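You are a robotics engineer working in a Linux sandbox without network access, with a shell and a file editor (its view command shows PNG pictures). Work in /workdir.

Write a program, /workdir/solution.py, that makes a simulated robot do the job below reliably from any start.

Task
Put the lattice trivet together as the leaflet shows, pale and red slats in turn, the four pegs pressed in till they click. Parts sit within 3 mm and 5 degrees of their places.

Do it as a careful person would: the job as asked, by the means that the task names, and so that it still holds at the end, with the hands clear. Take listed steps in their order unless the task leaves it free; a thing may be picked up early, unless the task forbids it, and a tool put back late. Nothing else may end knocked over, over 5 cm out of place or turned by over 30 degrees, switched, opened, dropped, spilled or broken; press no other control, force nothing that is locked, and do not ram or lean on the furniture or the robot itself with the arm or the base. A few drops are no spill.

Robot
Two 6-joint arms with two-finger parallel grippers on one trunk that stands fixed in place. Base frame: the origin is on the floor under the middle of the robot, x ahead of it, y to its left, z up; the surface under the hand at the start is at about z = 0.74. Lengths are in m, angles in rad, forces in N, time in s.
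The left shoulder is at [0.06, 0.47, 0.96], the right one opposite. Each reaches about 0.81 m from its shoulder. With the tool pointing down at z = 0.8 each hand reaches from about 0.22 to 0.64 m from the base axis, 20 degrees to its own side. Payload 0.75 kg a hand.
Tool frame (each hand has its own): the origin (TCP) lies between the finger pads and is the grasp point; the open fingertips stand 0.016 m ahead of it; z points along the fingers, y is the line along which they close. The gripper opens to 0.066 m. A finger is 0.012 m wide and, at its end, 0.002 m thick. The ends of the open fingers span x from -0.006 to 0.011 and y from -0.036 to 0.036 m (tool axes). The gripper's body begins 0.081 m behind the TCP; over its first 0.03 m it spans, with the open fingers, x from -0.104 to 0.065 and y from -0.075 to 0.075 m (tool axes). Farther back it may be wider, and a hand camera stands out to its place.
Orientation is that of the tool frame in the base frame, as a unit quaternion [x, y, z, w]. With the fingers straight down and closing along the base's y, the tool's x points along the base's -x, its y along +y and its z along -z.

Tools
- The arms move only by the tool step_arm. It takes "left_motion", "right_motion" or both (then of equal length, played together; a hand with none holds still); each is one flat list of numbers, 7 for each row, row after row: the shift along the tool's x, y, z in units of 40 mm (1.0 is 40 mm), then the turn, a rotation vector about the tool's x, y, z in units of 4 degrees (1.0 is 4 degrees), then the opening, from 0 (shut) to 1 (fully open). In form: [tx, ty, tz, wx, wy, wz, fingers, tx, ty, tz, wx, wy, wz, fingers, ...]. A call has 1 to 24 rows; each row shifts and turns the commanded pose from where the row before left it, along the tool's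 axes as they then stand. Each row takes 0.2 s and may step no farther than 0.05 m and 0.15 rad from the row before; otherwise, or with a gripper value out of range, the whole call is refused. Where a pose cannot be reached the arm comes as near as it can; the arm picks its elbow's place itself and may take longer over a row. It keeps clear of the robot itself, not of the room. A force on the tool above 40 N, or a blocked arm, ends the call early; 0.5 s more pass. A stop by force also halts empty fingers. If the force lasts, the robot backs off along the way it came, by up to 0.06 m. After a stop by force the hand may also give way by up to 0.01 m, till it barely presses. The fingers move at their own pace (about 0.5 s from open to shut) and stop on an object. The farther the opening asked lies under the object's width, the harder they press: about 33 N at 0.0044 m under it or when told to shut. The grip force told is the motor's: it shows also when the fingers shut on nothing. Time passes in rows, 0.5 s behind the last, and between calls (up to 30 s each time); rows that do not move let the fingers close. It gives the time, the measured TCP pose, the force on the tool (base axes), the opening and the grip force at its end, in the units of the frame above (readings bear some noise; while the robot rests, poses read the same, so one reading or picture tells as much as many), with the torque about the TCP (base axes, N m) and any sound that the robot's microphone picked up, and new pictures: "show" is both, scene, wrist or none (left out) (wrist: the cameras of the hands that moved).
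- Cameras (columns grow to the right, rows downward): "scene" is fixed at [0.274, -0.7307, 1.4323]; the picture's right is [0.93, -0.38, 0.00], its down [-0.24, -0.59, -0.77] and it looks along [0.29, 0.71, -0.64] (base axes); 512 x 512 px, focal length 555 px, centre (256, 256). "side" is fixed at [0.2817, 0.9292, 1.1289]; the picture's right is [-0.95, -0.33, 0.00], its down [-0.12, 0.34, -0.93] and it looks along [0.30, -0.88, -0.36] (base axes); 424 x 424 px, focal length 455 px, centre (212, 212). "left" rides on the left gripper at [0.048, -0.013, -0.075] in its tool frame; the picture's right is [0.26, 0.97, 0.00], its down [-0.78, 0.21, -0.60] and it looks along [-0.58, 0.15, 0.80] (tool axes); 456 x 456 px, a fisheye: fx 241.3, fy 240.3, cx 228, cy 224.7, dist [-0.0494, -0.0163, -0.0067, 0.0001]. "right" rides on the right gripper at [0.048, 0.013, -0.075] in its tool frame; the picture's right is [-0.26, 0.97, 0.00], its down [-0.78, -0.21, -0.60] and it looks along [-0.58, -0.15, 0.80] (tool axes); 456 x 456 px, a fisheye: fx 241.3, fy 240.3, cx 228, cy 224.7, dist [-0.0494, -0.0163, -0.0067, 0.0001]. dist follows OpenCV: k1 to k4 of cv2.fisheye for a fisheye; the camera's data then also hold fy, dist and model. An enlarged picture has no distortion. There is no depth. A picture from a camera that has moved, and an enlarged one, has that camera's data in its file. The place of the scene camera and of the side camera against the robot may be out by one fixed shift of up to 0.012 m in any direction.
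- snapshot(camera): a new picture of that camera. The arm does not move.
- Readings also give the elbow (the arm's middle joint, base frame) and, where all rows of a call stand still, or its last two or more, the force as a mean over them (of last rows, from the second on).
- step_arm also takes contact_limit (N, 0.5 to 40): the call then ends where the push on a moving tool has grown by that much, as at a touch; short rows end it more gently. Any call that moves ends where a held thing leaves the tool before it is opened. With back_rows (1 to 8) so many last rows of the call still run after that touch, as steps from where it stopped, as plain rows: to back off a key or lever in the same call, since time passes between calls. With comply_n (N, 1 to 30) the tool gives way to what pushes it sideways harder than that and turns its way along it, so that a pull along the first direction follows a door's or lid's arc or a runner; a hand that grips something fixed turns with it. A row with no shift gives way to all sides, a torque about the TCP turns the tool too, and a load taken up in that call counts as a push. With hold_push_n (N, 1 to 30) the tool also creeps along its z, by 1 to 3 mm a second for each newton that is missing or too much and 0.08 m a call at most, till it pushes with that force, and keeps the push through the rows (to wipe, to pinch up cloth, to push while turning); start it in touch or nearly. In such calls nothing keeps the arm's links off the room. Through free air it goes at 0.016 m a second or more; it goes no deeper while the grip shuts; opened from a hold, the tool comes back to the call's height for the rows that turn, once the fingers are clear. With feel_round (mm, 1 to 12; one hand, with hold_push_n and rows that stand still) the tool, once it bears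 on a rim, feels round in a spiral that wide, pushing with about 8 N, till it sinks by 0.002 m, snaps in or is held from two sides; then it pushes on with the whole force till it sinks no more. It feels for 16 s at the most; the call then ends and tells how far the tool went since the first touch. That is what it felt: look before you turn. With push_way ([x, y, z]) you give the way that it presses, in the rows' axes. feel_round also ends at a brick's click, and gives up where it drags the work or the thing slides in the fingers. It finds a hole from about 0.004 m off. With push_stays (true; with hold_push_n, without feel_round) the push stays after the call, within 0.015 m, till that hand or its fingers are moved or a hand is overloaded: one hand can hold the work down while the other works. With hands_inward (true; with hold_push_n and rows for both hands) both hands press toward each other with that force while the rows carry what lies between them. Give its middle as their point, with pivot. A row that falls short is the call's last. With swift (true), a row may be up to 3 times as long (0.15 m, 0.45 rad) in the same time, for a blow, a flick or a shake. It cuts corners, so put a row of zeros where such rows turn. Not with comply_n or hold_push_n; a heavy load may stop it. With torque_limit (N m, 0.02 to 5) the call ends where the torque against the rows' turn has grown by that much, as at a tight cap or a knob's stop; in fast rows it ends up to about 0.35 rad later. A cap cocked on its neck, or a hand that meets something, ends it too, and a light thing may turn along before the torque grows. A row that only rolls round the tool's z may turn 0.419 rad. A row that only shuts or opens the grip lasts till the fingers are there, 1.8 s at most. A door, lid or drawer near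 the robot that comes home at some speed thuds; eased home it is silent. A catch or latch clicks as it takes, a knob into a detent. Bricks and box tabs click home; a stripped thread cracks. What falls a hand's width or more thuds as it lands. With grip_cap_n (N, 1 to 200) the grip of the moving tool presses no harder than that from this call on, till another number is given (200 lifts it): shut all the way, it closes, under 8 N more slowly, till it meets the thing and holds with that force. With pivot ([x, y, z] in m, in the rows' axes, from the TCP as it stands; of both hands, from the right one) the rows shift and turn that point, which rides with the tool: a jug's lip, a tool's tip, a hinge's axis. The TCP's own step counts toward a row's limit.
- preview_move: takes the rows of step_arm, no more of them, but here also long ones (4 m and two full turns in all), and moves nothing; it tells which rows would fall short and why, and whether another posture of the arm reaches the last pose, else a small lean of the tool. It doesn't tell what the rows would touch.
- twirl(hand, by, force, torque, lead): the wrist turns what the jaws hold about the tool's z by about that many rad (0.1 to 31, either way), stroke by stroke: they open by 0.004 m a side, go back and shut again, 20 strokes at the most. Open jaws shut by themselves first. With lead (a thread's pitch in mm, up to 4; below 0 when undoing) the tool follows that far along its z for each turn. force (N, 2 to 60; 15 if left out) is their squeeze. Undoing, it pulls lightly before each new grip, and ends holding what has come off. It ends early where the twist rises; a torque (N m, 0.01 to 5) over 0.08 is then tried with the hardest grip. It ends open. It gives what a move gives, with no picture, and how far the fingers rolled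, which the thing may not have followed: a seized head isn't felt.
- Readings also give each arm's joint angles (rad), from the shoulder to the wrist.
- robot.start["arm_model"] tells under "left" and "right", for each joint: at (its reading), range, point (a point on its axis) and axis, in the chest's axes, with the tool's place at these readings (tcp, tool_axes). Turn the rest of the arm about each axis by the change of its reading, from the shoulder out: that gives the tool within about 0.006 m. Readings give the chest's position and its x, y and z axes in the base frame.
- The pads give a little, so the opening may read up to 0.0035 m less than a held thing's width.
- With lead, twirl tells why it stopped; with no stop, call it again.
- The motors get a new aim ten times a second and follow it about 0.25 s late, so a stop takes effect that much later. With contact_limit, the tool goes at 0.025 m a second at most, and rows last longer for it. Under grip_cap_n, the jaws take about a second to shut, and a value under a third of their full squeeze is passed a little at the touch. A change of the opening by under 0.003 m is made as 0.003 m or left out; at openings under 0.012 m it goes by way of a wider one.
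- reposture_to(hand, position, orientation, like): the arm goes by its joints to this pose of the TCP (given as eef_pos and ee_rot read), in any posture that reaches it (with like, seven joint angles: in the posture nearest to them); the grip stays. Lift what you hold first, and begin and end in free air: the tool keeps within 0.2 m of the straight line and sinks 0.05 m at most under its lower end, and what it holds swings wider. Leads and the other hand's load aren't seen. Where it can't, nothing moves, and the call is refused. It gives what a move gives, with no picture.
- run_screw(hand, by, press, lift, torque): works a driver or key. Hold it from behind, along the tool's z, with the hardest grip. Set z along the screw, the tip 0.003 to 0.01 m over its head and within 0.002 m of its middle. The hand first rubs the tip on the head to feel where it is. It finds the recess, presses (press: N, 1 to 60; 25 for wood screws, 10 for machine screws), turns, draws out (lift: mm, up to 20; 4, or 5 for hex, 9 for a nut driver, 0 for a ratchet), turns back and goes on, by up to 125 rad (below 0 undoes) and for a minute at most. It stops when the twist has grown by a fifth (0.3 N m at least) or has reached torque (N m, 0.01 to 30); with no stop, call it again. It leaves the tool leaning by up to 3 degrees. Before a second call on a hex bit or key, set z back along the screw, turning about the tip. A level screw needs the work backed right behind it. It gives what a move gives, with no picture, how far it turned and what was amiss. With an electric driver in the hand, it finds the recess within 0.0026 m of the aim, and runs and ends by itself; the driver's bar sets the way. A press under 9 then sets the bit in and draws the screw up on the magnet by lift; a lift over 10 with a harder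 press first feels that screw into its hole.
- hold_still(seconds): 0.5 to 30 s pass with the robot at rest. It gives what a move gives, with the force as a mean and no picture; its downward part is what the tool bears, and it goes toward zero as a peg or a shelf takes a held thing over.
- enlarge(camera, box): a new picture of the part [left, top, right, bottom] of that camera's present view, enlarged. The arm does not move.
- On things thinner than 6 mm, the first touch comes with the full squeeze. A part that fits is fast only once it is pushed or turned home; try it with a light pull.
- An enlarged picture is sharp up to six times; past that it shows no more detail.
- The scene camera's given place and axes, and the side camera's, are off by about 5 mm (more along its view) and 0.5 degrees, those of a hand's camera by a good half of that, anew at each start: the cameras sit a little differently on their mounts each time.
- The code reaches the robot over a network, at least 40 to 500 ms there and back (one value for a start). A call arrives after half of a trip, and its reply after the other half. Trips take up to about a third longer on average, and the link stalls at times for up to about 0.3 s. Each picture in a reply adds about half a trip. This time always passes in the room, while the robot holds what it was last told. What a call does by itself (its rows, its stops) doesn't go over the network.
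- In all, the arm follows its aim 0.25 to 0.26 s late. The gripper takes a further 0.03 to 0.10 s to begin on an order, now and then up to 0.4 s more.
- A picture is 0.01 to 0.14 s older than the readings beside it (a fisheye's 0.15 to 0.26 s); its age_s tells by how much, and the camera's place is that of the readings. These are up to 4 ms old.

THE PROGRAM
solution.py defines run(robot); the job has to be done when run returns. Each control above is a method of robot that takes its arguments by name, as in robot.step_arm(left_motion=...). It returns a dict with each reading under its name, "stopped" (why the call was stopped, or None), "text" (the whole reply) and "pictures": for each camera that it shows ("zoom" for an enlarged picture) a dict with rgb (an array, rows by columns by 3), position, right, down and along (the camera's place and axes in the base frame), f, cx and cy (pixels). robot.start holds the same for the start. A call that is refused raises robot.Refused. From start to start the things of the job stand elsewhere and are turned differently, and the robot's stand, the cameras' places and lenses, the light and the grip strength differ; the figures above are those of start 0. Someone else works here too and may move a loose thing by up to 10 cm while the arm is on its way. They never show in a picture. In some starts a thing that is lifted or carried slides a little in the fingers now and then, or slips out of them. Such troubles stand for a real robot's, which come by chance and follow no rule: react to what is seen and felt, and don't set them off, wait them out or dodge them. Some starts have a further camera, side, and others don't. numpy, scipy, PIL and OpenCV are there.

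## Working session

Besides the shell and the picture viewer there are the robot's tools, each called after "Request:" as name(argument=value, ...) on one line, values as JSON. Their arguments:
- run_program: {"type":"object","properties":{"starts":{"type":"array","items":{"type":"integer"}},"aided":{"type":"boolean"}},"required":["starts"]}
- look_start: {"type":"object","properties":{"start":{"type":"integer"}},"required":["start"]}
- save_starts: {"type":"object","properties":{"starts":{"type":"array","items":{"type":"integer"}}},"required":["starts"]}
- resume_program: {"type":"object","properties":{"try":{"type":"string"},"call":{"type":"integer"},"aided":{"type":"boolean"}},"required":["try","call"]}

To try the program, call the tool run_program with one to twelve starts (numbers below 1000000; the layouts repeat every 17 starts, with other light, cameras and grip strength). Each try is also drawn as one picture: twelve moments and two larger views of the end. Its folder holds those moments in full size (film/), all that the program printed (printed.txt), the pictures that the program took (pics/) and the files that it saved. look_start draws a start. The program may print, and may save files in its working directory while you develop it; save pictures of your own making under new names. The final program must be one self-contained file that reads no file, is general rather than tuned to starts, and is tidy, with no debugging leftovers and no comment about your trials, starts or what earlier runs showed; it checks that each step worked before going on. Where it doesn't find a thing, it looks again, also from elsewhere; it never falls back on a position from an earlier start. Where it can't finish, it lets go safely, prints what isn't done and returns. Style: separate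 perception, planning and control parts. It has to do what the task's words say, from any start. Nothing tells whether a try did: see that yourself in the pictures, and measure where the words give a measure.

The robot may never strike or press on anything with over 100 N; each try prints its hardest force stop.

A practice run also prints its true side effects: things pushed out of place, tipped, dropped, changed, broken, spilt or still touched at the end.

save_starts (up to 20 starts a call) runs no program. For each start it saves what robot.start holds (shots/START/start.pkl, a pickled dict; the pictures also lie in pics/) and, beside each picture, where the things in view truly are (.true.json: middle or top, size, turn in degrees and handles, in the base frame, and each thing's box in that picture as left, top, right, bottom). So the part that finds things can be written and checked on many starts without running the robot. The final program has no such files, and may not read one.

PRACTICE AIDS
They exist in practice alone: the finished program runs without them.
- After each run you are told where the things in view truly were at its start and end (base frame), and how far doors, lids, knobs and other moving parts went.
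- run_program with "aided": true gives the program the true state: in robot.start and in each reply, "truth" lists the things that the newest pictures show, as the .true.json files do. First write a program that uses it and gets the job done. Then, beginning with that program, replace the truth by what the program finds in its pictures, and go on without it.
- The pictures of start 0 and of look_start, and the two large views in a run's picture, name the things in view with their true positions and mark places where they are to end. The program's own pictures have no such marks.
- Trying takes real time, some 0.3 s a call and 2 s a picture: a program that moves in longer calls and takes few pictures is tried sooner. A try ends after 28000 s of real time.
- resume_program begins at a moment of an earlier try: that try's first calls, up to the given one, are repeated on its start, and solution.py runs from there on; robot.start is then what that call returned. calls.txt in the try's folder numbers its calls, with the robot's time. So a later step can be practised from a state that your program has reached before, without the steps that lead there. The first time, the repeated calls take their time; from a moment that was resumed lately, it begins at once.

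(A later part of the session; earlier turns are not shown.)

```bash
cd /workdir; cat src/p0_head.py src/p1_model.py src/p2_picture.py
```

```text
"""Puts the lattice trivet together with two arms and their hand cameras.

The file has five parts: models (geometry, shapes, kinematics), perception,
planning, control, and the job that ties them together.
"""
import collections
import contextlib
import functools
import itertools

import cv2
import numpy as np
from scipy.optimize import least_squares
from scipy.spatial.transform import Rotation

MM = 0.001
DEG = np.pi / 180
X, Y, Z = np.eye(3)


class Trouble(Exception):
    """A step did not work out."""


# =============================================================================
# Models: geometry
# =============================================================================

def turn(vector):
    """Rotation matrices of rotation vectors."""
    vector = np.array(vector, float)
    return Rotation.from_rotvec(vector.reshape(-1, 3)).as_matrix().reshape(vector.shape + (3,))


def rotvec(rotation):
    """Rotation vectors of rotation matrices or poses."""
    matrix = np.array(rotation[..., :3, :3])
    return Rotation.from_matrix(matrix.reshape(-1, 3, 3)).as_rotvec().reshape(matrix.shape[:-1])


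def pose(rotation=np.eye(3), position=(0, 0, 0)):
    """Homogeneous matrices from rotations and positions."""
    rotation, position = np.asarray(rotation), np.asarray(position)
    out = np.zeros(np.broadcast_shapes(rotation.shape[:-2], position.shape[:-1]) + (4, 4))
    out[..., :3, :3], out[..., :3, 3], out[..., 3, 3] = rotation, position, 1
    return out


def shift(vector):
    return pose(position=vector)


def spin(axis, angle):
    return pose(turn(np.multiply.outer(angle, axis)))


def nudge(twist):
    """The pose of a six-vector: a rotation vector, then a shift."""
    return pose(turn(twist[..., :3]), twist[..., 3:])


def twist_of(step):
    return np.concatenate([rotvec(step), step[..., :3, 3]], -1)


def flat_pose(x, y, z, yaw):
    return pose(turn(np.multiply.outer(yaw, Z)), np.stack(np.broadcast_arrays(x, y, z), -1))


def yaw_of(where):
    return np.arctan2(where[..., 1, 0], where[..., 0, 0])


def inverse(where):
    back = np.swapaxes(where[..., :3, :3], -1, -2)
    return pose(back, -(back @ where[..., :3, 3:])[..., 0])


def apply(where, points):
    return points @ np.swapaxes(where[..., :3, :3], -1, -2) + where[..., None, :3, 3]


def between(start, end, share):
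    """Poses on the straight way from one pose to another."""
    share = np.asarray(share)[..., None]
    rotation = start[:3, :3] @ turn(share * rotvec(inverse(start) @ end))
    return pose(rotation, start[:3, 3] + share * (end[:3, 3] - start[:3, 3]))


def norm(vectors):
    return np.linalg.norm(vectors, axis=-1)


def unit(vectors):
    return vectors / np.maximum(norm(vectors), 1e-12)[..., None]


def combinations(*values):
    """Every combination of the given values, as one array for each of them."""
    return [grid.ravel() for grid in np.meshgrid(*values, indexing="ij")]


def box_points(box, spacing):
    """Points spread over the faces of a box, given by two opposite corners."""
    low, high = np.asarray(box, float)
    axes = [np.linspace(a, b, int(np.ceil((b - a) / spacing)) + 1) for a, b in zip(low, high)]
    points = np.stack(combinations(*axes), 1)
    return points[((points == low) | (points == high)).any(1)]


def box_distance(points, box):
    """Distance of points from a box, negative inside."""
    excess = np.maximum(box[0] - points, points - box[1])
    return norm(np.maximum(excess, 0)) + np.minimum(excess.max(-1), 0)


def first_hit(eye, points, boxes):
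    """Where the rays from eye through points first meet boxes; 1 is at the point."""
    ray = points - eye
    ray = np.where(np.abs(ray) < 1e-9, 1e-9, ray)[:, None]
    a, b = (boxes[:, 0] - eye) / ray, (boxes[:, 1] - eye) / ray
    near, far = np.minimum(a, b).max(-1), np.maximum(a, b).min(-1)
    return np.where((near < far) & (near > 0), near, np.inf).min(1)


# =============================================================================
# Models: the parts of the trivet
# =============================================================================

TABLE = 0.74
BOARD_THICKNESS = 0.010
FRAME_HEIGHT = 0.025
POCKET_DEPTH = 0.020
RUNNER_ROWS = np.array([-45, 0, 45]) * MM
SLAT_ROWS = np.array([-86, -43, 0, 43, 86]) * MM
HOLE_X, HOLE_Y = 0.130, 0.068
HOLE_RIM = 0.0057
NOTCH_WIDTH = 0.013
CHAMFER = 0.0015


def line_edge(start, end, face, other_face, convex=True):
    """Samples of an edge: point, tangent, its faces' normals, convexity, length."""
    start, end = np.asarray(start, float), np.asarray(end, float)
    length = norm(end - start)
    count = max(3, int(length / 0.005))
    points = start + np.outer((np.arange(count) + 0.8) / (count + 0.6), end - start)
    rest = np.r_[unit(end - start), face, other_face, convex, length / count]
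    return np.c_[points, np.tile(rest, (count, 1))]


def round_edge(centre, radius, face, outward=1, count=16):
    """Samples of a cylinder's rim, or with outward 0 of a hole's."""
    spokes = turn(np.outer(np.arange(count) * 2 * np.pi / count, Z)) @ X
    return np.c_[centre + radius * spokes, np.cross(Z, spokes), np.tile(face, (count, 1)),
                 outward * spokes, np.ones(count), np.full(count, radius * 2 * np.pi / count)]


def prism_edges(outline, axis, depth, pocket=False):
    """Edges of a prism that reaches from its anticlockwise outline against axis."""
    ahead = np.roll(outline, -1, 0)
    normals = unit(np.cross(ahead - outline, axis)) * (-1 if pocket else 1)
    drop, edges = -depth * axis, []
    for i, (a, b) in enumerate(zip(outline, ahead)):
        if norm(b - a) > 2 * CHAMFER:
            edges.append(line_edge(a, b, axis, normals[i]))
            edges.append(line_edge(a + drop, b + drop, axis if pocket else -axis, normals[i], not pocket))
        edges.append(line_edge(a, a + drop, normals[i - 1], normals[i], normals[i - 1] @ (b - a) < 0))
    return edges


def rectangle(half_x, half_y, z):
    return np.array([[-half_x, -half_y, z], [half_x, -half_y, z], [half_x, half_y, z], [-half_x, half_y, z]])


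class Shape:
    """A part's solid as boxes and its edges as samples, z up as in the finished trivet."""

    def __init__(self, name, material, boxes, edges=(np.zeros((0, 14)),)):
        self.name, self.material = name, material
        self.boxes = np.sort(np.array(boxes, float), axis=1)
        self.bounds = np.array([self.boxes[:, 0].min(0), self.boxes[:, 1].max(0)])
        self.size = self.bounds[1] - self.bounds[0]
        self.edges = np.vstack(edges)
        self.symmetries = spin(Z, np.array([0, np.pi]))

    def points(self):
        return np.vstack([box_points(box, 0.013) for box in self.boxes])

    def edges_from(self, eye):
        """The edge samples for an eye at this place in the shape's frame."""
        return self.edges

    def covers(self, eye, points):
        """Whether the rays from eye through points meet the shape's material."""
        return np.isfinite(first_hit(eye, points, self.boxes))


class NotchedBar(Shape):
    """A runner (notches up, way 1) or a slat (notches down, way -1)."""

    def __init__(self, name, material, length, height, rows, depth, way):
        half, top, side, c = length / 2, height / 2, 0.006, CHAMFER
        ends = np.r_[half, np.add.outer(rows[::-1], [NOTCH_WIDTH / 2, -NOTCH_WIDTH / 2]).ravel(), -half]
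        profile = [(-half, -top), (half, -top)]
        boxes = [[[-half, -side, -top * way], [half, side, (top - depth) * way]]]
        for a, b in ends.reshape(-1, 2):
            profile += [(a, top - depth)] * bool(a < half)
            profile += [(a, top - c), (a - c, top), (b + c, top), (b, top - c)]
            profile += [(b, top - depth)] * bool(b > -half)
            boxes.append([[a, -side, -top * way], [b, side, top * way]])
        outline = np.array([(x, -side * way, z * way) for x, z in profile])
        super().__init__(name, material, boxes, prism_edges(outline, -Y * way, 2 * side))
        self.teeth, self.tooth_width = ends.reshape(-1, 2).mean(1), ends[2] - ends[3]
        self.way, self.notch_floor = way, top - depth


class EndBar(Shape):
    def __init__(self):
        edges = prism_edges(rectangle(0.085, 0.014, 0.006), Z, 0.012)
        for x, way in itertools.product((-HOLE_Y, HOLE_Y), (-1, 1)):
            edges.append(round_edge([x, 0, 0.006 * way], HOLE_RIM, Z * way, 0))
        super().__init__("end bar", "dark", [[[-0.085, -0.014, -0.006], [0.085, 0.014, 0.006]]], edges)
        self.symmetries = np.vstack([self.symmetries, self.symmetries @ spin(X, np.pi)])
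        self.teeth = np.linspace(-0.072, 0.072, 7)


class Peg(Shape):
    """A peg with its origin in the middle of its head and its shaft along -z; both ends are rounded."""

    HEAD, SHAFT, ROUNDING = 0.011, 0.026, 0.002

    def __init__(self):
        self.cylinders = [(0.009, -self.HEAD / 2, self.HEAD / 2), (0.004, -self.HEAD / 2 - self.SHAFT, -self.HEAD / 2)]
        boxes = [[[-r, -r, low], [r, r, high]] for r, low, high in self.cylinders]
        super().__init__("peg", "brass", boxes, [round_edge(-self.HEAD / 2 * Z, 0.009, -Z, count=32)])
        self.boxes = self.boxes * [0.7, 0.7, 1]
        self.points = np.vstack([round_edge(z * Z, radius, Z, count=12)[:, :3]
                                 for radius, low, high in self.cylinders for z in np.linspace(low, high, 3)])
        self.symmetries = spin(Z, np.arange(24) * 15 * DEG)

    def edges_from(self, eye):
        edges, towards = [self.edges], unit(eye * [1, 1, 0])
        for (radius, low, high), end in zip(self.cylinders, (1, -1)):
            for side in np.outer((-radius, radius), np.cross(Z, towards)):
                ends = side + np.outer(np.linspace(low + 1.2 * MM, high - 1.2 * MM, 3 - end), Z)
                edges += [line_edge(a, b, towards, -towards) for a, b in zip(ends, ends[1:])]
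            rim = round_edge(((high if end > 0 else low) - end * self.ROUNDING) * Z, radius - self.ROUNDING, Z,
                             count=24 + 8 * end)
            sights = unit(eye - rim[:, :3])
            normals = unit(np.cross(rim[:, 3:6], sights))
            normals *= np.sign(normals @ (end * Z) + (normals * rim[:, 9:12]).sum(1))[:, None]
            outline = (normals @ (end * Z) > -0.1) & ((normals * rim[:, 9:12]).sum(1) > -0.1)
            edges.append(np.c_[rim[:, :3] + self.ROUNDING * normals, rim[:, 3:6], sights, -sights, rim[:, 12:]][outline])
        return np.vstack(edges)

    def covers(self, eye, points):
        ray, hit = points - eye, np.zeros(len(points), bool)
        nearest = -(ray[:, :2] @ eye[:2]) / np.maximum((ray[:, :2] ** 2).sum(1), 1e-12)
        for radius, low, high in self.cylinders:
            ends = (np.array([[low], [high]]) - eye[2]) / np.where(ray[:, 2] == 0, 1e-9, ray[:, 2])
            share = np.clip(nearest, ends.min(0), ends.max(0))
            hit |= norm(eye[:2] + share[:, None] * ray[:, :2]) < radius
        return hit


def tip_of(peg):
    """Where the tip of a peg at this pose is."""
    return peg[:3, 3] - (Peg.HEAD / 2 + Peg.SHAFT) * peg[:3, 2]


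class Frame(Shape):
    """The frame with its origin in the middle of its top; its material is the grey floor."""

    OUTER, INNER, SLOT_END, SLOT_HALF = (0.145, 0.085), (0.115, 0.075), 0.1367, 0.0066

    def __init__(self):
        (ox, oy), (ix, iy), end, low = self.OUTER, self.INNER, self.SLOT_END, -FRAME_HEIGHT
        steps = np.r_[-iy, np.add.outer(RUNNER_ROWS, [-self.SLOT_HALF, self.SLOT_HALF]).ravel(), iy]
        side = [(end if i % 2 else ix, y, 0) for i in range(7) for y in steps[i:i + 2]]
        pocket = np.vstack([side, np.multiply(side, [-1, -1, 0])])
        edges = prism_edges(rectangle(ox, oy, 0), Z, FRAME_HEIGHT) + prism_edges(pocket, Z, POCKET_DEPTH, True)
        edges = [edge[edge[:, 2] > low + MM] for edge in edges]
        boxes = [[[-ox, -oy, low], [ox, oy, -POCKET_DEPTH]]]
        for way in (-1, 1):
            boxes += [[[-ox, way * iy, low], [ox, way * oy, 0]], [[way * end, -oy, low], [way * ox, oy, 0]]]
            boxes += [[[way * ix, a, low], [way * ox, b, 0]] for a, b in steps.reshape(-1, 2)]
            edges += [round_edge([way * HOLE_X, y, 0], 0.0044, Z, 0) for y in (-HOLE_Y, HOLE_Y)]
        super().__init__("frame", "grey", boxes, edges)

    def covers(self, eye, points):
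        floor = first_hit(eye, points, self.boxes[:1])
        return floor < first_hit(eye, points, self.boxes[1:] + np.array([[-1e-5], [1e-5]]))


FRAME = Frame()
RUNNER = NotchedBar("runner", "dark", 0.272, 0.020, SLAT_ROWS, 0.010, 1)
PALE_SLAT = NotchedBar("pale slat", "pale", 0.146, 0.026, RUNNER_ROWS, 0.007, -1)
RED_SLAT = NotchedBar("red slat", "red", 0.146, 0.026, RUNNER_ROWS, 0.007, -1)
END_BAR = EndBar()
PEG = Peg()
PEG_LYING = 79 * DEG

# The leaflet's steps in order: a shape and its place in the frame's frame.
STEPS = (
    [(RUNNER, flat_pose(0, y, -0.010, 0)) for y in RUNNER_ROWS]
    + [(PALE_SLAT, flat_pose(x, 0, -0.004, np.pi / 2)) for x in SLAT_ROWS[::2]]
    + [(RED_SLAT, flat_pose(x, 0, -0.004, np.pi / 2)) for x in SLAT_ROWS[1::2]]
    + [(END_BAR, flat_pose(x, 0, 0.006, np.pi / 2)) for x in (-HOLE_X, HOLE_X)]
    + [(PEG, flat_pose(x, y, 0.0175, 0)) for x in (-HOLE_X, HOLE_X) for y in (-HOLE_Y, HOLE_Y)]
)
GROUPS = [[0, 1, 2], [3, 4, 5], [6, 7], [8, 9], [10, 11, 12, 13]]
BAR_OF = {10: 8, 11: 8, 12: 9, 13: 9}
KINDS = (RUNNER, RED_SLAT, END_BAR, PALE_SLAT, PEG)


@functools.lru_cache(None)
def assembly(steps):
    """The frame with the parts of these steps in their places, as one shape."""
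    members = [(FRAME, pose())] + [STEPS[step] for step in steps]
    edges = [np.c_[apply(place, shape.edges[:, :3]),
                   (shape.edges[:, 3:12].reshape(-1, 3) @ place[:3, :3].T).reshape(-1, 9), shape.edges[:, 12:]]
             for shape, place in members]
    return Shape("trivet", "grey", np.vstack([apply(place, shape.boxes) for shape, place in members]), edges)


class Thing:
    """A shape at a pose, and how well the pictures bear that out."""

    evidence = match = seen = boldness = 0.0
    inspected = False

    def __init__(self, shape, where, score=1.0):
        self.shape, self.pose, self.score = shape, where, score

    @property
    def position(self):
        return self.pose[:3, 3]

    @property
    def points(self):
        return apply(self.pose, self.shape.points)

    @property
    def extent(self):
        """Opposite corners of the level box around it."""
        corners = apply(self.pose, np.stack(combinations(*self.shape.bounds.T), 1))
        return np.array([corners.min(0), corners.max(0)])


def distance_from(thing, spot):
    return box_distance(apply(inverse(thing.pose), spot[None]), thing.shape.bounds)[0]


def displacement(thing, other):
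    """How far a point of a thing's outline lies at most from its like on another."""
    return norm(apply(thing.pose, thing.shape.bounds) - apply(other.pose, thing.shape.bounds)).max()


def block(name, x, y, z, holes=(), rounding=0.0):
    """A plain box with its origin in the middle of its foot, holes along its top, and rounded upright edges."""
< truncated lines 363-797 >
...      misses = offsets - jacobian @ step
            weighted = jacobian.T * strengths / (1 + (misses / (robustness * width)) ** 2) / (0.8 * width) ** 2
            step = np.linalg.solve(information + weighted @ jacobian, pull + weighted @ offsets)
        where = where @ nudge(step)
    matches = strengths * np.exp(-(misses / 0.8) ** 2)
    lengths = np.concatenate([edges.lengths for edges, _, _ in found])
    outline = np.concatenate([edges.polarity != 0 for edges, _, _ in found]) * lengths
    contrast = np.concatenate([np.clip(edges.contrast() / 0.12, 0, 1) for edges, _, _ in found])
    thing = Thing(shape, where, outline @ (np.sqrt(matches) * contrast) / (outline.sum() + 1e-9))
    thing.evidence = lengths @ (matches - 0.35)
    weights = np.concatenate([edges.directions()[1] for edges, _, _ in found])
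    thing.match = weights @ (matches * np.concatenate([edges.purity() for edges, _, _ in found])) / weights.sum()
    thing.boldness = weights @ np.minimum(slopes / 0.15, 1) / weights.sum()
    thing.seen = max(edges.lengths.sum() / edges.whole_length for edges, _, _ in found)
    thing.information = weighted @ jacobian
    return thing


# =============================================================================
# Perception: finding things on the table
# =============================================================================

FAIR_MATCH, SURE_MATCH, CLEAR_MATCH = 0.42, 0.5, 0.6
LEVEL_SPREAD = (1e-4, 1e-4, 0.02, 0.004, 0.004, 1e-5)
MAP_CORNER, MAP_CELL, MAP_SHAPE = np.array([0.10, -0.70]), 0.002, (400, 700)


def map_points(heights):
    points = np.empty(MAP_SHAPE + (3,), np.float32)
    rows, columns = np.indices(MAP_SHAPE, sparse=True)
    points[..., 0], points[..., 1] = MAP_CORNER[0] + rows * MAP_CELL, MAP_CORNER[1] + columns * MAP_CELL
    points[..., 2] = heights
    return points


def from_above(pictures, heights):
    """The pictures' log colours at these heights over the map, less their median, and where they hold."""
    points = map_points(heights)
    total, count = np.zeros(MAP_SHAPE + (3,), np.float32), np.zeros(MAP_SHAPE, np.float32)
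    for picture in pictures:
        steepness = unit(np.float32(picture.pose[:3, 3]) - points)[..., 2]
        cells = np.nonzero(steepness > 0.45)
        pixels = picture.pixels(points[cells])
        weights = sample(picture.usable, pixels, cv2.INTER_NEAREST) * (steepness[cells] - 0.45) ** 2
        if weights.any():
            colours = sample(picture.log, pixels)
            total[cells] += (colours - np.median(colours[weights > 0][::9], 0)) * weights[:, None]
            count[cells] += weights
    return total / (count[..., None] + 1e-9), np.float32(count > 0.005)


def stencil(rectangles, border, yaw, reach):
    """Kernels for an outline of rectangles (middle x, half length, half width): its rim, and its border on each side."""
    rows, columns = (np.indices((2 * reach + 1,) * 2) - reach) * MAP_CELL
    local = np.dstack([rows, columns]) @ turn(yaw * Z)[:2, :2]
    inside = np.array([np.subtract(halves, np.abs(local - (x, 0))) for x, *halves in rectangles])
    core, whole, grown = [np.clip((inside + more * border) / MAP_CELL + 0.5, 0, 1).prod(-1).max(0) for more in (-2, 0, 1)]
    kernels = [whole - core, (grown - whole) * (local[..., 1] > 0), (grown - whole) * (local[..., 1] < 0)]
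    return [np.float32(kernel / kernel.sum()) for kernel in kernels]


def peaks(scores, least, count, apart):
    """The cells of the best scores that lie apart from each other."""
    best = (scores > least) & (scores == cv2.dilate(scores, np.ones((2 * int(apart / MAP_CELL) + 1,) * 2)))
    return sorted(map(tuple, np.argwhere(best)), key=lambda cell: -scores[cell])[:count]


def find_outline(cue, holds, outlines, border, yaws, least, count, apart):
    """Places (x, y, yaw) where one of some outlines, each made of rectangles, stands out from its border on the map."""
    reach = int(max(np.hypot(abs(x) + a + border, b + border) for x, a, b in np.vstack(outlines)) / MAP_CELL) + 1
    rows, columns = np.nonzero(holds)
    if not len(rows):
        return []
    window = np.s_[rows.min():rows.max() + 1, columns.min():columns.max() + 1]
    layers = np.dstack([cue * holds, holds])[window]
    scores, headings = np.zeros((2,) + layers.shape[:2], np.float32)
    for rectangles, yaw in itertools.product(outlines, yaws):
        totals = np.array([cv2.filter2D(layers, -1, kernel, borderType=cv2.BORDER_CONSTANT)
                           for kernel in stencil(rectangles, border, yaw, reach)])
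        (rim, left, right), shares = totals[..., 0] / np.maximum(totals[..., 1], 0.05), totals[..., 1]
        beside = (left * shares[1] + right * shares[2]) / np.maximum(shares[1] + shares[2], 0.05)
        uneven = 0.4 * np.abs(left - right) * np.minimum(shares[1], shares[2])
        score = (rim - beside - uneven) * np.clip(1.4 * np.minimum(shares[0], shares[1:].mean(0)) - 0.3, 0, 1)
        headings[score > scores], scores = yaw, np.maximum(scores, score)
    corner = MAP_CORNER + np.array([rows.min(), columns.min()]) * MAP_CELL
    return [(*(corner + np.array(cell) * MAP_CELL), headings[cell]) for cell in peaks(scores, least, count, apart)]


def find_frame(picture, known, steps):
    """The frame with the parts of these steps, anywhere in one picture and the way round that it was known; or None."""
    def fit(where):
        frame = Thing(FRAME, where)
        for pixels in (14, 4):
            if steps:
                frame = track_trivet(picture, frame.pose, steps)
            else:
                frame = fit_edges([picture], frame, pixels, (0.06,) * 3 + (0.02,) * 3)
        borne_out = frame.match > SURE_MATCH or displacement(frame, known) < 0.01 if steps else frame.score > 0.6
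        on_table = picture.arm.table_colour is None or abs(frame.position[2] - TABLE - FRAME_HEIGHT) < 0.01
        return [frame] if frame.match > FAIR_MATCH and borne_out and on_table and frame.seen > 0.3 else []

    yaws = (yaw_of(known.pose) if known else 0) + np.arange(-15, 15) * 6 * DEG
    colours, holds = from_above([picture], TABLE + 0.012)
    places = find_outline(cue_of(colours, "grey"), holds, [[(0, *FRAME.INNER)]], 0.016, yaws, 0.03, 3, 0.04)
    stripes = [(STEPS[step][1][0, 3], *RED_SLAT.size[1::-1] / 2) for step in steps if STEPS[step][0] is RED_SLAT]
    if stripes:
        colours, holds = from_above([picture], TABLE + 0.032)
        places = find_outline(cue_of(colours, "red"), holds, [stripes], 0.012, yaws, 0.03, 3, 0.02) + places
    guesses, found = [flat_pose(x, y, TABLE + FRAME_HEIGHT, yaw) for x, y, yaw in places], []
    for where in [known.pose] + guesses if steps else guesses + [known.pose] if known else guesses:
        found += fit(where)
        if found and found[-1].match > CLEAR_MATCH + 0.04:
            return found[-1]
    if found and steps:
        best = max(found, key=lambda frame: frame.evidence)
        found += [frame for row in SLAT_ROWS[[0, 1, 3, 4]] for frame in fit(best.pose @ shift(row * X))]
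    return max(found, key=lambda frame: frame.evidence, default=None)


def plainness(pictures, part, around):
    """How free a bar's faces are of edges that cross them, as notches do where the part's pose has none."""
    shape, crossed, total = part.shape, 0, 1e-9
    (half, side, top), shares = shape.bounds[1], np.linspace(-0.6, 0.6, 4)
    ring = [(0, way * side, share * top) for way in (-1, 1) for share in shares]
    ring += [(0, share * side, way * top) for way in (-1, 1) for share in shares]
    lines = np.array(ring)[:, None] + np.outer(np.arange(2 * MM - half, half - 2 * MM, MM), X)
    points = lines.reshape(-1, 3)
    for picture in pictures * (shape is not PEG):
        edges = EdgeSamples(picture, shape, part.pose, around)
        seen = np.abs(first_hit(edges.eye, points, shape.boxes) - 1) < 1e-3
        seen[seen] = picture.shows(apply(part.pose, points[seen]), around)
        slope, weights = edges.foreign_slope(lines)
        weights = weights * seen.reshape(weights.shape)
        crossed, total = crossed + (weights * slope ** 4 / (slope ** 4 + 0.07 ** 4)).sum(), total + weights.sum()
    return np.exp(-3 * max(crossed / total - 0.02, 0))


def fit_resting(picture, guess, around):
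    """Fits a thing that is taken to rest as the guess does; a fit close by is preferred."""
    tilt = 0.04 if guess.shape is PEG else 0.01
    fits = [fit_edges([picture], guess, pixels, (tilt, tilt, 0.15, reach, reach, 0.0015), around)
            for pixels, reach in ((4, 0.003), (8, 0.006), (20, 0.015))]
    for part in fits:
        part.score *= plainness([picture], part, around)
    return max(fits, key=lambda part: merit(part) * part.seen * (1 - 10 * norm(part.position - guess.position)))


@functools.lru_cache(None)
def end_bar_slips():
    """How an end bar may have left its place on the frame: slightly, swung about either hole, or far."""
    near = combinations(*[np.arange(-5, 6) * 0.0015] * 2, 0, np.arange(-7, 8) * 0.012)
    far = combinations(np.arange(-25, 26) * 0.003, np.arange(-9, 10) * 0.0025, 0, np.arange(-9, 10) * 0.025)
    swings = [shift(x * X) @ spin(Z, np.arange(-100, 101) * 0.006) @ shift(-x * X) for x in (-HOLE_Y, HOLE_Y)]
    return flat_pose(*near), np.vstack(swings), flat_pose(*far)


def fit_seated(pictures, shape, place, around):
    """Fits a part that should lie in a place, but may stand proud of it; an end bar may have slid."""
    def fit(start):
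        return fit_edges(pictures, Thing(shape, start), 4, (0.02,) * 3 + (0.003,) * 3, around, by_material=False)

    pitch = 0.009 / shape.size[0] * (shape is not PEG)
    fits = [fit(place @ shift(rise * Z) @ spin(Y, way * pitch))
            for rise, way in ((0, 0), (0.0045, 1), (0.0045, -1), (0.009, 0))]
    for slips, picture in itertools.product(end_bar_slips() if shape is END_BAR else (), pictures[-2:]):
        if max(seen.match for seen in fits) < CLEAR_MATCH or len(slips) < 2000:
            fits += map(fit, likely_poses(picture, Thing(shape, place), place @ slips, 2, around))
    return max(fits, key=lambda seen: seen.match + 0.05 * (seen is fits[0]))


def is_seated(part, place, pegs):
    """Whether a part is seen to lie in a place. Its pegs draw an end bar in, so it may lie aside, or swung about one."""
    if len(pegs) == 1:
        pivot = shift(pegs[0].position)
        place = pivot @ spin(Z, yaw_of(inverse(place) @ part.pose)) @ inverse(pivot) @ place
    leeway = np.array([0.008, 0.008, 0.0045]) if part.shape is END_BAR else 0.0045
    return part.match > FAIR_MATCH and norm((part.points - apply(place, part.shape.points)) / leeway).max() < 1


HELD_SPREAD = (0.015, 0.1, 0.015, 0.004, 0.0005, 0.003)


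def fit_held(pictures, guess, around=()):
    """Fits a thing that lies flat between the pads of the first picture's hand, and may have slid."""
    tool, grid = pictures[0].arm.tool, np.arange(-5, 6) * 0.0016
    x, z, pitch = combinations(grid, grid[1:-1], np.arange(-14, 15) * (0.06 if guess.shape is PEG else 0.016))
    pad = tool @ shift(FINGERTIP - 0.006 * Z)
    poses = pad @ flat_pose(x, 0, z, 0) @ spin(Y, pitch) @ inverse(pad) @ guess.pose
    fits = [fit_edges(pictures, Thing(guess.shape, where), 2.5, HELD_SPREAD, around, tool[:3, :3], False)
            for where in [guess.pose] + likely_poses(pictures[-1], guess, poses, 4, around)]
    return max(fits, key=lambda fit: fit.match + 0.05 * (fit is fits[0]))


def fit_held_closely(close_up, guesses):
    """Refines guesses of a held thing in an enlarged picture."""
    axes = close_up.arm.tool[:3, :3]
    fits = [fit_edges([close_up], guess, pixels, HELD_SPREAD, (), axes, False) for guess in guesses for pixels in (4, 9)]
    return max(fits, key=lambda fit: fit.match)


def is_made_out(held):
    """Whether the fit of a held part is good enough to go by."""
    return held.match > (SURE_MATCH if held.shape is PEG else 0.4)


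def find_hole(picture, guess, around):
    """Where an end bar's hole shows in the plane of the bar's top: a rim of steep shading in a plain face."""
    offsets = np.stack(combinations(*[np.arange(-100, 101) * 0.2 * MM] * 2, [0]), 1)
    points, distances = guess + offsets.reshape(201, 201, 3), norm(offsets).reshape(201, 201)
    shown = np.float32(picture.shows(guess + offsets, around).reshape(201, 201))
    slope = np.hypot(*np.gradient(cv2.GaussianBlur(sample(picture.log, picture.pixels(points)).mean(2), (0, 0), 1)))
    steep = slope ** 2 / (slope ** 2 + max(0.018, 2 * np.median(slope)) ** 2)
    rings = [np.float32(np.abs(distances[60:-60, 60:-60] - HOLE_RIM - more * MM) < 0.75 * MM) for more in (-0.45, 1.05)]
    rim, face = [cv2.filter2D(steep * shown, -1, ring) / np.maximum(cv2.filter2D(shown, -1, ring), 0.6 * ring.sum())
                 for ring in rings]
    scores = (rim - face) * (distances < 0.012)
    note('hole', scores.max(), offsets[np.argmax(scores)] * 1000)
    return guess + offsets[np.argmax(scores)] if scores.max() > 0.22 else None


def find_peg_over_hole(close_ups, peg, hole, hand):
    """The pose of a held peg against a hole, from enlarged pictures that show both; or None."""
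    views, weight, pull = {}, 0.02 * np.eye(3), np.zeros(3)
    for picture in close_ups:
        sight = hole - picture.pose[:3, 3]
        pixels = picture.lens.focal[0] / norm(sight) * MM
        fits = [fit_edges([picture], peg, doubt * pixels, (0.03,) * 3 + (0.002,) * 3, [hand], by_material=doubt > 2)
                for doubt in (1.5, 4)]
        seen = max(fits, key=lambda fit: fit.match)
        found = find_hole(picture, hole, [seen, hand])
        note('over', picture.arm.side, [round(float(f.match), 2) for f in fits], seen.seen, (tip_of(seen.pose) - tip_of(peg.pose)) * 1000, picture=picture, things=[seen])
        if found is not None and seen.match > 0.4:
            across = np.eye(3) - np.outer(unit(sight), unit(sight))
            weight, pull = weight + across, pull + across @ (tip_of(seen.pose) - tip_of(peg.pose) + hole - found)
            views[picture] = tip_of(seen.pose)
    if not views:
        return None
    guess = Thing(PEG, shift(np.linalg.solve(weight, pull)) @ peg.pose)
    for picture, tip in views.items():
        picture.offset = shift(tip_of(guess.pose) - tip)
    return fit_edges(views, guess, 4, (0.03,) * 3 + (0.001,) * 3, [hand], by_material=False).pose


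def track_trivet(picture, where, steps, around=()):
    """Fits the frame, with the parts of these steps in it, near where it was."""
    guess, grid = Thing(assembly(tuple(sorted(steps))), where), np.arange(-6, 7) * 0.002
    x, y, yaw = combinations(grid, grid, np.arange(-4, 5) * 0.014)
    spread = (0.004, 0.004, 0.02, 0.003, 0.003, 0.0015)
    fits = [fit_edges([picture], Thing(guess.shape, start), 3, spread, around, by_material=False)
            for start in likely_poses(picture, guess, where @ flat_pose(x, y, 0, yaw), 2, around)]
    return max(fits, key=lambda fit: fit.match, default=guess)
```

```bash
cd /workdir; cat src/p2x_find.py
```

```text
# =============================================================================
# Perception: what else stands on the table
# =============================================================================

BOARD = block("board", 0.33, 0.24, BOARD_THICKNESS, rounding=0.012)
HOLDER = block("peg holder", 0.220, 0.026, 0.028, (-0.09, -0.03, 0.03, 0.09))
HOLDER_OFFSET = 0.098
LEAFLET = Shape("leaflet", "grey", [[[0, -0.23, 0], [0.12, 0.23, 0.30]]])
LEAFLET_LEAN = 27 * DEG
CLOTH_LAYERS = ((0.008, 0.03), (0.03, 0.06), (0.055, 0.09))


def disc(diameter):
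    return cv2.getStructuringElement(cv2.MORPH_ELLIPSE, (int(diameter / MAP_CELL) | 1,) * 2)


def blobs(mask, narrowest):
    """The outlines, in cells, of those patches of a mask that are this wide."""
    mask = cv2.morphologyEx(np.uint8(mask), cv2.MORPH_OPEN, disc(narrowest))
    return cv2.findContours(mask, cv2.RETR_EXTERNAL, cv2.CHAIN_APPROX_NONE)[0]


def square(middle, half):
    return middle + half * box_points([[-1, -1, 0], [1, 1, 0]], 0.5)


def footprints(things, margin=0.0):
    """The cells of the map that things cover, or come this near to."""
    mask = np.zeros(MAP_SHAPE, np.uint8)
    for thing in things:
        cells = (thing.points[:, 1::-1] - MAP_CORNER[::-1]) / MAP_CELL
        cv2.fillConvexPoly(mask, cv2.convexHull(np.round(cells).astype(np.int32)), 1)
    return cv2.dilate(mask, disc(2 * margin)) > 0


def best_views(pictures, points, count=3):
    """The pictures that show points most fully and from nearest by."""
    merits = [picture.shows(points).mean() ** 2 / norm(picture.pose[:3, 3] - points.mean(0)) ** 2 for picture in pictures]
    return [pictures[i] for i in np.argsort(merits)[::-1][:count] if merits[i] > 0.2 * max(merits)]


def find_table(colours, holds):
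    """The cells of the map that belong to the table."""
    bare = (np.ptp(colours, axis=2) < 0.16) & (colours.mean(2) > -0.8) & (holds > 0)
    outline = cv2.convexHull(max(blobs(bare, 0.02), key=cv2.contourArea))
    return cv2.fillConvexPoly(np.zeros(MAP_SHAPE, np.uint8), outline, 1) > 0


def find_cloths(colours, holds):
    """Wide patches of strong colour, as heaps that rise towards their middle and reach into what is unseen."""
    vivid = cv2.morphologyEx(np.uint8((colours[..., 0] - colours[..., 1:].min(2) > 0.28) & (holds > 0)),
                             cv2.MORPH_CLOSE, disc(0.03))
    cloths = []
    for outline in blobs(vivid, 0.036):
        if cv2.contourArea(outline) * MAP_CELL ** 2 > 0.004:
            patch = cv2.fillPoly(np.zeros(MAP_SHAPE, np.uint8), [outline], 1)
            patch |= cv2.dilate(patch, disc(0.06)) & np.uint8(~colours.any(2))
            cv2.fillConvexPoly(patch, cv2.convexHull(cv2.findNonZero(patch)), 1)
            inward, boxes = cv2.distanceTransform(patch, cv2.DIST_L2, 5) * MAP_CELL, []
            for inset, height in CLOTH_LAYERS:
                spots = MAP_CORNER + np.argwhere(inward > inset) * MAP_CELL
                strips = np.array_split(spots, 5) if len(spots) > 50 else []
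                boxes += [[[*strip.min(0), 0], [*strip.max(0), height]] for strip in strips]
            cloths.append(Thing(Shape("cloth", "cloth", boxes), shift(TABLE * Z)))
    return cloths


def find_leaflet(colours, holds, boards):
    """The leaflet beyond the boards, from the white band along its foot."""
    middle, points = np.mean([board.position for board in boards], 0), map_points(TABLE)
    beyond = (points[..., 0] > middle[0] + 0.11) & (np.abs(points[..., 1] - middle[1]) < 0.235)
    cue, yaws = np.clip(cue_of(colours, "grey"), 0, 0.25), np.arange(84, 97, 2) * DEG
    feet = find_outline(cue, holds * beyond, [[(0, 0.21, 0.015)]], 0.02, yaws, 0.0, 1, 0.1)
    return [Thing(LEAFLET, flat_pose(x, middle[1], TABLE, yaw - np.pi / 2) @ shift(-0.02 * X) @ spin(Y, LEAFLET_LEAN))
            for x, _, yaw in feet]


def find_boards(pictures):
    colours, holds = from_above(pictures, TABLE + 0.008)
    cue, yaws = np.clip(cue_of(colours, "wood"), -0.03, 0.12), np.arange(-30, 31, 1.5) * DEG
    x, y, yaw = combinations(np.arange(-10, 11) * 0.003, np.arange(-10, 11) * 0.003, np.arange(-3, 4) * 0.012)
    slips, boards = flat_pose(x, y, 0, yaw), []
    for x, y, yaw in find_outline(cue, holds, [[(0, *BOARD.size[:2] / 2)]], 0.008, yaws, 0.02, 2, 0.2):
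        guess = Thing(BOARD, flat_pose(x, y, TABLE, yaw))
        views = best_views(pictures, guess.points, 4)
        start = Thing(BOARD, best_pose(views, guess, guess.pose @ slips)[1])
        boards.append(fit_edges(views, start, 4, LEVEL_SPREAD, by_material=False))
    return boards


def find_holder(pictures, boards):
    """The peg holder along the outer side of one of the boards."""
    x, y, yaw = combinations(np.arange(-16, 17) * 0.002, np.arange(-4, 5) * 0.002, np.arange(-2, 3) * 0.015)
    fits = []
    for board in boards:
        guess = Thing(HOLDER, board.pose @ shift([0, np.sign(board.position[1]) * HOLDER_OFFSET, BOARD_THICKNESS]))
        views = best_views(pictures, guess.points)
        fits += [fit_edges(views, Thing(HOLDER, start), 2, LEVEL_SPREAD, by_material=False)
                 for start in likely_poses(views[0], guess, guess.pose @ flat_pose(x, y, 0, yaw), 3)]
    return max(fits, key=lambda fit: fit.match)


def find_fixtures(pictures):
    """The table's cells, and what stands on it apart from the trivet's parts: both boards first, then the holder."""
    boards, (colours, holds) = find_boards(pictures), from_above(pictures, TABLE + 0.008)
    if len(boards) < 2 or boards[0].position[1] * boards[1].position[1] > 0:
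        raise Trouble("the boards with the parts are not in sight")
    stock = boards + [find_holder(pictures, boards)]
    beside = holds * (ground(map_points(TABLE), stock) == TABLE)
    return find_table(colours, holds), stock + find_leaflet(colours, holds, boards) + find_cloths(colours, beside)


def board_match(pictures, board):
    """How well pictures bear out that a board lies where it did."""
    return max((fit_edges([picture], board, 6, (1e-4, 1e-4, 0.01, 0.003, 0.003, 0.001), by_material=False).match
                for picture in best_views(pictures, board.points, 4)), default=0)


def follow_boards(pictures, scene):
    """Notes where boards lie that are better seen in another place; tells whether any are."""
    boards, moved = scene.fixtures[:2], False
    for found in find_boards(pictures):
        board = min(boards, key=lambda board: norm(found.position - board.position))
        if norm(found.points - board.points).max() > 0.01 and board_match(pictures, found) > board_match(pictures, board) + 0.1:
            board.pose, moved = found.pose, True
    if moved:
        scene.fixtures[2] = find_holder(pictures, boards)
    return moved


# =============================================================================
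# Perception: the loose parts
# =============================================================================

# The least and the greatest redness, yellowness and brightness of each part against the table.
TINTS = {RUNNER: [(-0.2, -0.4, -3), (0.27, 0.3, -0.25)], END_BAR: [(-0.3, -0.5, -1), (0.25, 0.0, 0.7)],
         PALE_SLAT: [(-0.4, -0.18, -0.2), (0.04, 0.16, 2)], RED_SLAT: [(0.28, -0.4, -3), (2, 0.4, 0.2)],
         PEG: [(-0.2, 0.2, -3), (0.4, 2, 2)]}
PEG_HEIGHTS = TABLE + np.arange(9, 60, 5) * MM
PEG_WAYS = np.vstack([spin(Z, np.arange(count) * 2 * np.pi / count) @ spin(Y, tilt * DEG) for tilt, count in
                      ((0, 1), (180, 1), (25, 8), (52, 18), (PEG_LYING / DEG, 24), (105, 20), (130, 14), (155, 8))])


def colours_at(picture, points):
    return sample(picture.log, picture.pixels(points))[picture.shows(points)]


def table_colour(pictures, frame):
    """The log colour that a camera gives the lit table around the frame."""
    ring = apply(frame.pose, box_points([[-0.17, -0.11, -0.025], [0.17, 0.11, -0.025]], 0.01))
    ring = ring[box_distance(apply(inverse(frame.pose), ring), FRAME.bounds) > 0.015]
    colours = np.vstack([colours_at(picture, ring) for picture in pictures])
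    return np.median(colours[colours[:, 1] >= np.median(colours[:, 1])], 0)


def off_colour(colours, shape):
    """How far log colours, less the table's, lie from those that a shape may have."""
    red, green, blue = np.moveaxis(colours, -1, 0)
    tints = np.stack([red - green, green - blue, (red + green + blue) / 3], -1)
    return np.maximum(box_distance(tints, np.array(TINTS[shape])), 0)


def colour_match(pictures, part):
    """How well a part has its own colour, from 0 to 1."""
    core = apply(part.pose, np.outer(np.linspace(-0.4, 0.4, 9) * part.shape.size[0], X))
    colours = np.vstack([colours_at(picture, core) - picture.arm.table_colour for picture in pictures])
    return np.exp(-(off_colour(np.median(colours, 0) if len(colours) else np.zeros(3), part.shape) / 0.07) ** 2)


def laid_down(shape, where, face, supports):
    """How a bar comes to rest at a level place when it is rolled by so many quarter turns."""
    along = np.linspace(-0.49, 0.49, 24) * shape.size[0]
    height, width = shape.size[2 - face % 2], shape.size[1 + face % 2]
    heights = ground(apply(where, along[:, None, None] * X + np.outer([-0.2, 0.2], width * Y)), supports).max(1)
    near, far = combinations(np.arange(12), np.arange(12, 24))
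    slopes = (heights[far] - heights[near]) / (along[far] - along[near])
    middles = heights[near] - slopes * along[near]
    best = np.argmax(middles - 1e-5 * np.abs(slopes))
    return (flat_pose(*where[:2, 3], middles[best], yaw_of(where)) @ spin(Y, -np.arctan(slopes[best]))
            @ shift(height / 2 * Z) @ spin(X, face * np.pi / 2))


def fit_loose(pictures, guess, around, turns=(0.03, 0.03, 0.06)):
    """Fits a part whose rest is only roughly known; turns are the doubts in its roll, pitch and yaw.

    The light stripes in wood look like pale slats, but for their faint edges.
    """
    part = fit_edges(pictures, guess, 5, (*turns, 0.006, 0.006, 0.003), around, turn(yaw_of(guess.pose) * Z))
    groups = [[picture] for picture in pictures] if guess.shape is PEG else [pictures]
    part.score *= max(colour_match(group, part) for group in groups) * plainness(pictures, part, around)
    part.score *= np.clip(part.boldness / 0.3 - 1, 0, 1) if guess.shape is PALE_SLAT else 1
    return part


def rest_match(peg, things):
    """How well things would bear a peg as it lies, from 0 to 1. It may stand on either end, or in a hole."""
    head, shaft = clearance(peg.points.reshape(2, -1, 3), things)
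    if peg.pose[2, 2] > 0.9:
        solid = [thing for thing in things if thing.shape not in (HOLDER, END_BAR, FRAME)]
        miss = max(shaft, -head, -clearance(peg.points[None], solid)[0])
    else:
        miss = max(abs(head), 1.5 * abs(head - shaft) * (peg.pose[2, 2] > -0.98))
    return np.exp(-(max(miss - 0.004, 0) / 0.005) ** 2)


def brass_along_shaft(picture, peg, around):
    """How long a stretch of a peg's shaft shows brass beside its head, less the stretch that doesn't."""
    points, eye = apply(peg, np.outer(np.arange(8, 30, 3), -MM * Z)), picture.pose[:3, 3]
    beside = norm(np.cross(unit(points - eye), peg[:3, 3] - eye)) > 0.011
    across = np.outer([-3, 0, 3], unit(np.cross(peg[:3, 2], peg[:3, 3] - eye))) * MM
    cues = picture.cue("brass", picture.pixels(points + across[:, None])).max(0)
    brass = np.clip((cues - cue_of(picture.arm.table_colour, "brass")) / 0.35 - 1, -1, 1)
    return 3 * MM * brass @ (beside & picture.shows(points, around))


def peg_at(pictures, spot, around):
    """The peg whose head lies near a spot, whichever way it points."""
    around = [thing for thing in around if distance_from(thing, spot) < 0.06]
    views = best_views(pictures, square(spot, 0.02))
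    slips = flat_pose(*combinations(*[np.arange(-3, 4) * 0.002] * 2, np.arange(-2, 3) * 0.003), 0)
    scores, starts = zip(*[best_pose(views, Thing(PEG, way), slips @ way, around) for way in shift(spot) @ PEG_WAYS])
    scores = [score + sum(brass_along_shaft(view, start, around) for view in views)
              + 0.01 * rest_match(Thing(PEG, start), around) for score, start in zip(scores, starts)]
    order = np.argsort(scores)
    lying = order[np.isclose(PEG_WAYS[order, 2, 2], np.cos(PEG_LYING))]
    fits = [fit_loose(views, Thing(PEG, starts[i]), around, (tilt, tilt, 0.2))
            for tilt, ways in ((0.15, {0, *order[-3:]}), (0.03, [1, *lying[-2:]])) for i in ways]
    for fit in fits:
        fit.score *= rest_match(fit, around) * np.clip(fit.evidence / 0.028, 0, 1)
    return max(fits, key=lambda fit: merit(fit) * max(fit.evidence, MM) ** 0.3)


def brass_patches(pictures, height):
    """How well all pictures agree on a brass patch as large as a peg's head, at a height over each cell of the map."""
    patch, *sides = stencil([(0, 0.008, 0.008)], 0.006, 0, 8)
    total, count = 0, 0
    for picture in pictures:
        colours, holds = from_above([picture], height)
        cue = cv2.morphologyEx(np.clip(cue_of(colours, "brass"), 0, 0.7), cv2.MORPH_CLOSE, disc(0.014))
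        holds = cv2.erode(holds, disc(0.012))
        total = total + holds * np.sqrt(np.maximum(cv2.filter2D(cue, -1, patch - np.mean(sides, 0)), 0))
        count = count + holds
    return (total / (count + 0.2)) ** 2


def find_pegs(pictures, colours, holds, around, count):
    """Pegs at any height and slant, apart from those among the things around; wide yellow things are passed over."""
    wide = cv2.morphologyEx(np.uint8(cv2.blur(cue_of(colours, "brass"), (7, 7)) > 0.45), cv2.MORPH_OPEN, disc(0.03))
    holds = holds * (cv2.distanceTransform(1 - wide, cv2.DIST_L2, 5) * MAP_CELL > 0.07)
    scores, pegs = np.dstack([brass_patches(pictures, height) * holds for height in PEG_HEIGHTS]), []
    known = [thing.position for thing in around if thing.shape is PEG]
    for cell in peaks(scores.max(2), 0.08, count + 7, 0.012):
        head = np.r_[MAP_CORNER + np.multiply(cell, MAP_CELL), PEG_HEIGHTS[np.argmax(scores[cell])]]
        if len(pegs) < count + 3 and all(norm(head - other) > 0.016 for other in known):
            pegs.append(peg_at(pictures, head, around))
            pegs[-1].score *= min(scores[cell].max() / 0.2, 1) ** 0.5
            note('spot', head * 1000, float(scores[cell].max()), merit(pegs[-1]))
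    return pegs


def bar_at(pictures, shape, level, supports, around):
    """The bar near a level place: on one of its faces, or else leaning on a board's edge."""
    def fits_near(guess, roll):
        views, guess = best_views(pictures, apply(guess, shape.points)), Thing(shape, guess)
        return [fit_loose(views, Thing(shape, start), around, (roll, 0.03, 0.06))
                for start in likely_poses(views[0], guess, slips @ guess.pose, 2, around)]

    along, across, twist = combinations(np.arange(-8, 9) * 0.002, np.arange(-5, 6) * 0.002, np.arange(-3, 4) * 0.006)
    slips = level @ flat_pose(along, across, 0, twist / shape.size[0]) @ inverse(level)
    faces = range(2 if shape is END_BAR else 4)
    fits = [fit for face in faces for fit in fits_near(laid_down(shape, level, face, supports), 0.03)]
    steps = np.ptp(ground(apply(level, np.outer([-0.025, 0.025], Y)), [on for on in supports if on.shape is BOARD]))
    if steps and 0.1 < max(map(merit, fits), default=0) < 0.55:
        for face, roll in itertools.product([0] if shape is END_BAR else [1, 3], (-0.55, 0.55)):
            fits += fits_near(shift((TABLE + 0.012) * Z) @ level @ spin(X, face * np.pi / 2 + roll), 0.2)
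    return sorted(fits, key=merit)[-1:]


def bar_places(shape, maps):
    """Level places where maps, each a cue and where that holds, suggest a bar; from each map in turn."""
    half = shape.size[0] / 2
    outlines = [[(0, half, width)] for width in {RUNNER: [0.008], END_BAR: [0.013]}.get(shape, [0.008, 0.013])]
    yaws = np.linspace(0, np.pi, int(300 * half), endpoint=False)
    places = [find_outline(cue, holds, outlines, 0.012, yaws, 0.02, 50, 0.016) for cue, holds in maps]
    return [flat_pose(x, y, 0, yaw) for x, y, yaw in filter(None, itertools.chain(*itertools.zip_longest(*places)))]


def places_on_table(shape, supports, colours, holds):
    """Where a bar may lie beside the frame: by its colour, and a pale one also by how it stands out near a board."""
    maps = [(np.clip(cue_of(colours, shape.material), -0.15, 0.4), holds)]
    if shape is PALE_SLAT:
        near = footprints([thing for thing in supports if thing.shape is BOARD], 0.06)
        maps.append((np.clip(cue_of(colours, "grey") + cue_of(colours, "pale") / 2, -0.6, 0.6), holds * near))
    frame = next(thing for thing in supports if thing.shape is FRAME)
    return [level for level in bar_places(shape, maps) if distance_from(frame, level[:3, 3] + TABLE * Z) > 0.005]


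def places_on_frame(shape, supports, pictures, holds):
    """Where a bar may lie in or on the frame, or lean on it, apart from its likes that are fitted."""
    frames = [thing for thing in supports if thing.shape is FRAME]
    colours, shown = from_above(pictures, TABLE + FRAME_HEIGHT + 0.008)
    cue = np.clip(cue_of(colours, shape.material), -0.15, 0.4) - np.minimum(2 * off_colour(colours, shape), 0.4)
    free = holds * shown * footprints(frames, 0.1) * ~footprints([thing for thing in supports if thing.shape is shape], 0.004)
    return [level for level in bar_places(shape, [(np.float32(cue), free)])
            if distance_from(frames[0], level[:3, 3] + TABLE * Z) < 0.06]


def find_bars(shape, supports, pictures, colours, holds, around, count):
    """Bars that stand, lie or lean, on the table and then on the frame."""
    found = []
    for places, tries in ((places_on_table(shape, supports, colours, holds), count + 7),
                          (places_on_frame(shape, supports, pictures, holds), 5)):
        tried = []
        for level in places:
            sure = [part for part in found if merit(part) > 0.5]
            taken = [np.abs(apply(inverse(level), part.position[None])[0, :2]) < (shape.size[0] / 2, 0.012) for part in sure]
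            taken += [np.abs((inverse(level) @ other)[[0, 1, 1], [3, 3, 0]]) < (0.008, 0.005, 0.08) for other in tried]
            if len(sure) < count and len(tried) < tries and not any(map(all, taken)):
                found = distinct(sorted(found + bar_at(pictures, shape, level, supports, around), key=merit, reverse=True))
                tried.append(level)
    return found


def merit(part):
    return part.score * part.match


def credit(part, scene):
    """How likely a find is real; parts seldom stray far from the boards, pegs from their holder."""
    homes = [thing for thing in scene.fixtures if thing.shape is (HOLDER if part.shape is PEG else BOARD)]
    away = min(distance_from(home, part.position) for home in homes)
    return (merit(part) + 0.2 * part.match) * (1 - 0.4 * np.clip(away / 0.15 - 1, 0, 1))


def overlaps(part, other):
    """Whether two finds take up much the same room."""
    margin = -0.002 if part.shape is PEG and other.shape is not PEG else 0.003
    inside = box_distance(apply(inverse(other.pose), part.points), other.shape.bounds) < margin
    return inside.mean() > 0.3


def distinct(parts, others=()):
    """Those of the parts that overlap neither an earlier one nor the others."""
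    kept = []
    for part in parts:
        if not any(overlaps(part, other) for other in [*others, *kept]):
            kept.append(part)
    return kept


def is_sure(part, close):
    """Whether a find can be relied on; a close look asks less of its colours."""
    return merit(part) > (0.27 if part.shape is PEG else 0.28 if close and part.match > SURE_MATCH else 0.42)


def find_parts(pictures, scene, shapes, region=True):
    """The parts of these shapes that are missing from the scene, as far as they show in a region of the map.

    Gives those that are sure, and hunches that would need a closer look.
    """
    around, points = scene.things(), map_points(TABLE)
    clutter = [thing for thing in around if thing.shape is LEAFLET or thing.shape.material == "cloth"]
    supports = [thing for thing in around if thing not in clutter + scene.loose]
    boards = np.float32(ground(points, [thing for thing in supports if thing.shape is BOARD]))
    heights = np.maximum(ground(points, supports), cv2.blur(cv2.dilate(boards, disc(0.06)), (25, 25)))
    colours, holds = from_above(pictures, heights + 0.010)
    holds *= ~footprints(clutter + [TRUNK], 0.012) & region
    found, hunches = [], []
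    for shape in filter(scene.missing, shapes):
        count, free = scene.missing(shape), holds * ~footprints(scene.loose + found, 0.003)
        finder = find_pegs if shape is PEG else functools.partial(find_bars, shape, supports)
        parts = finder(pictures, colours, free, around + found, count)
        parts = distinct(sorted(parts, key=lambda part: -credit(part, scene)), found + scene.parts())
        found += [part for part in parts if is_sure(part, region is not True)][:count]
        hunches += parts
    return found, [hunch for hunch in hunches if distinct([hunch], found)]
```

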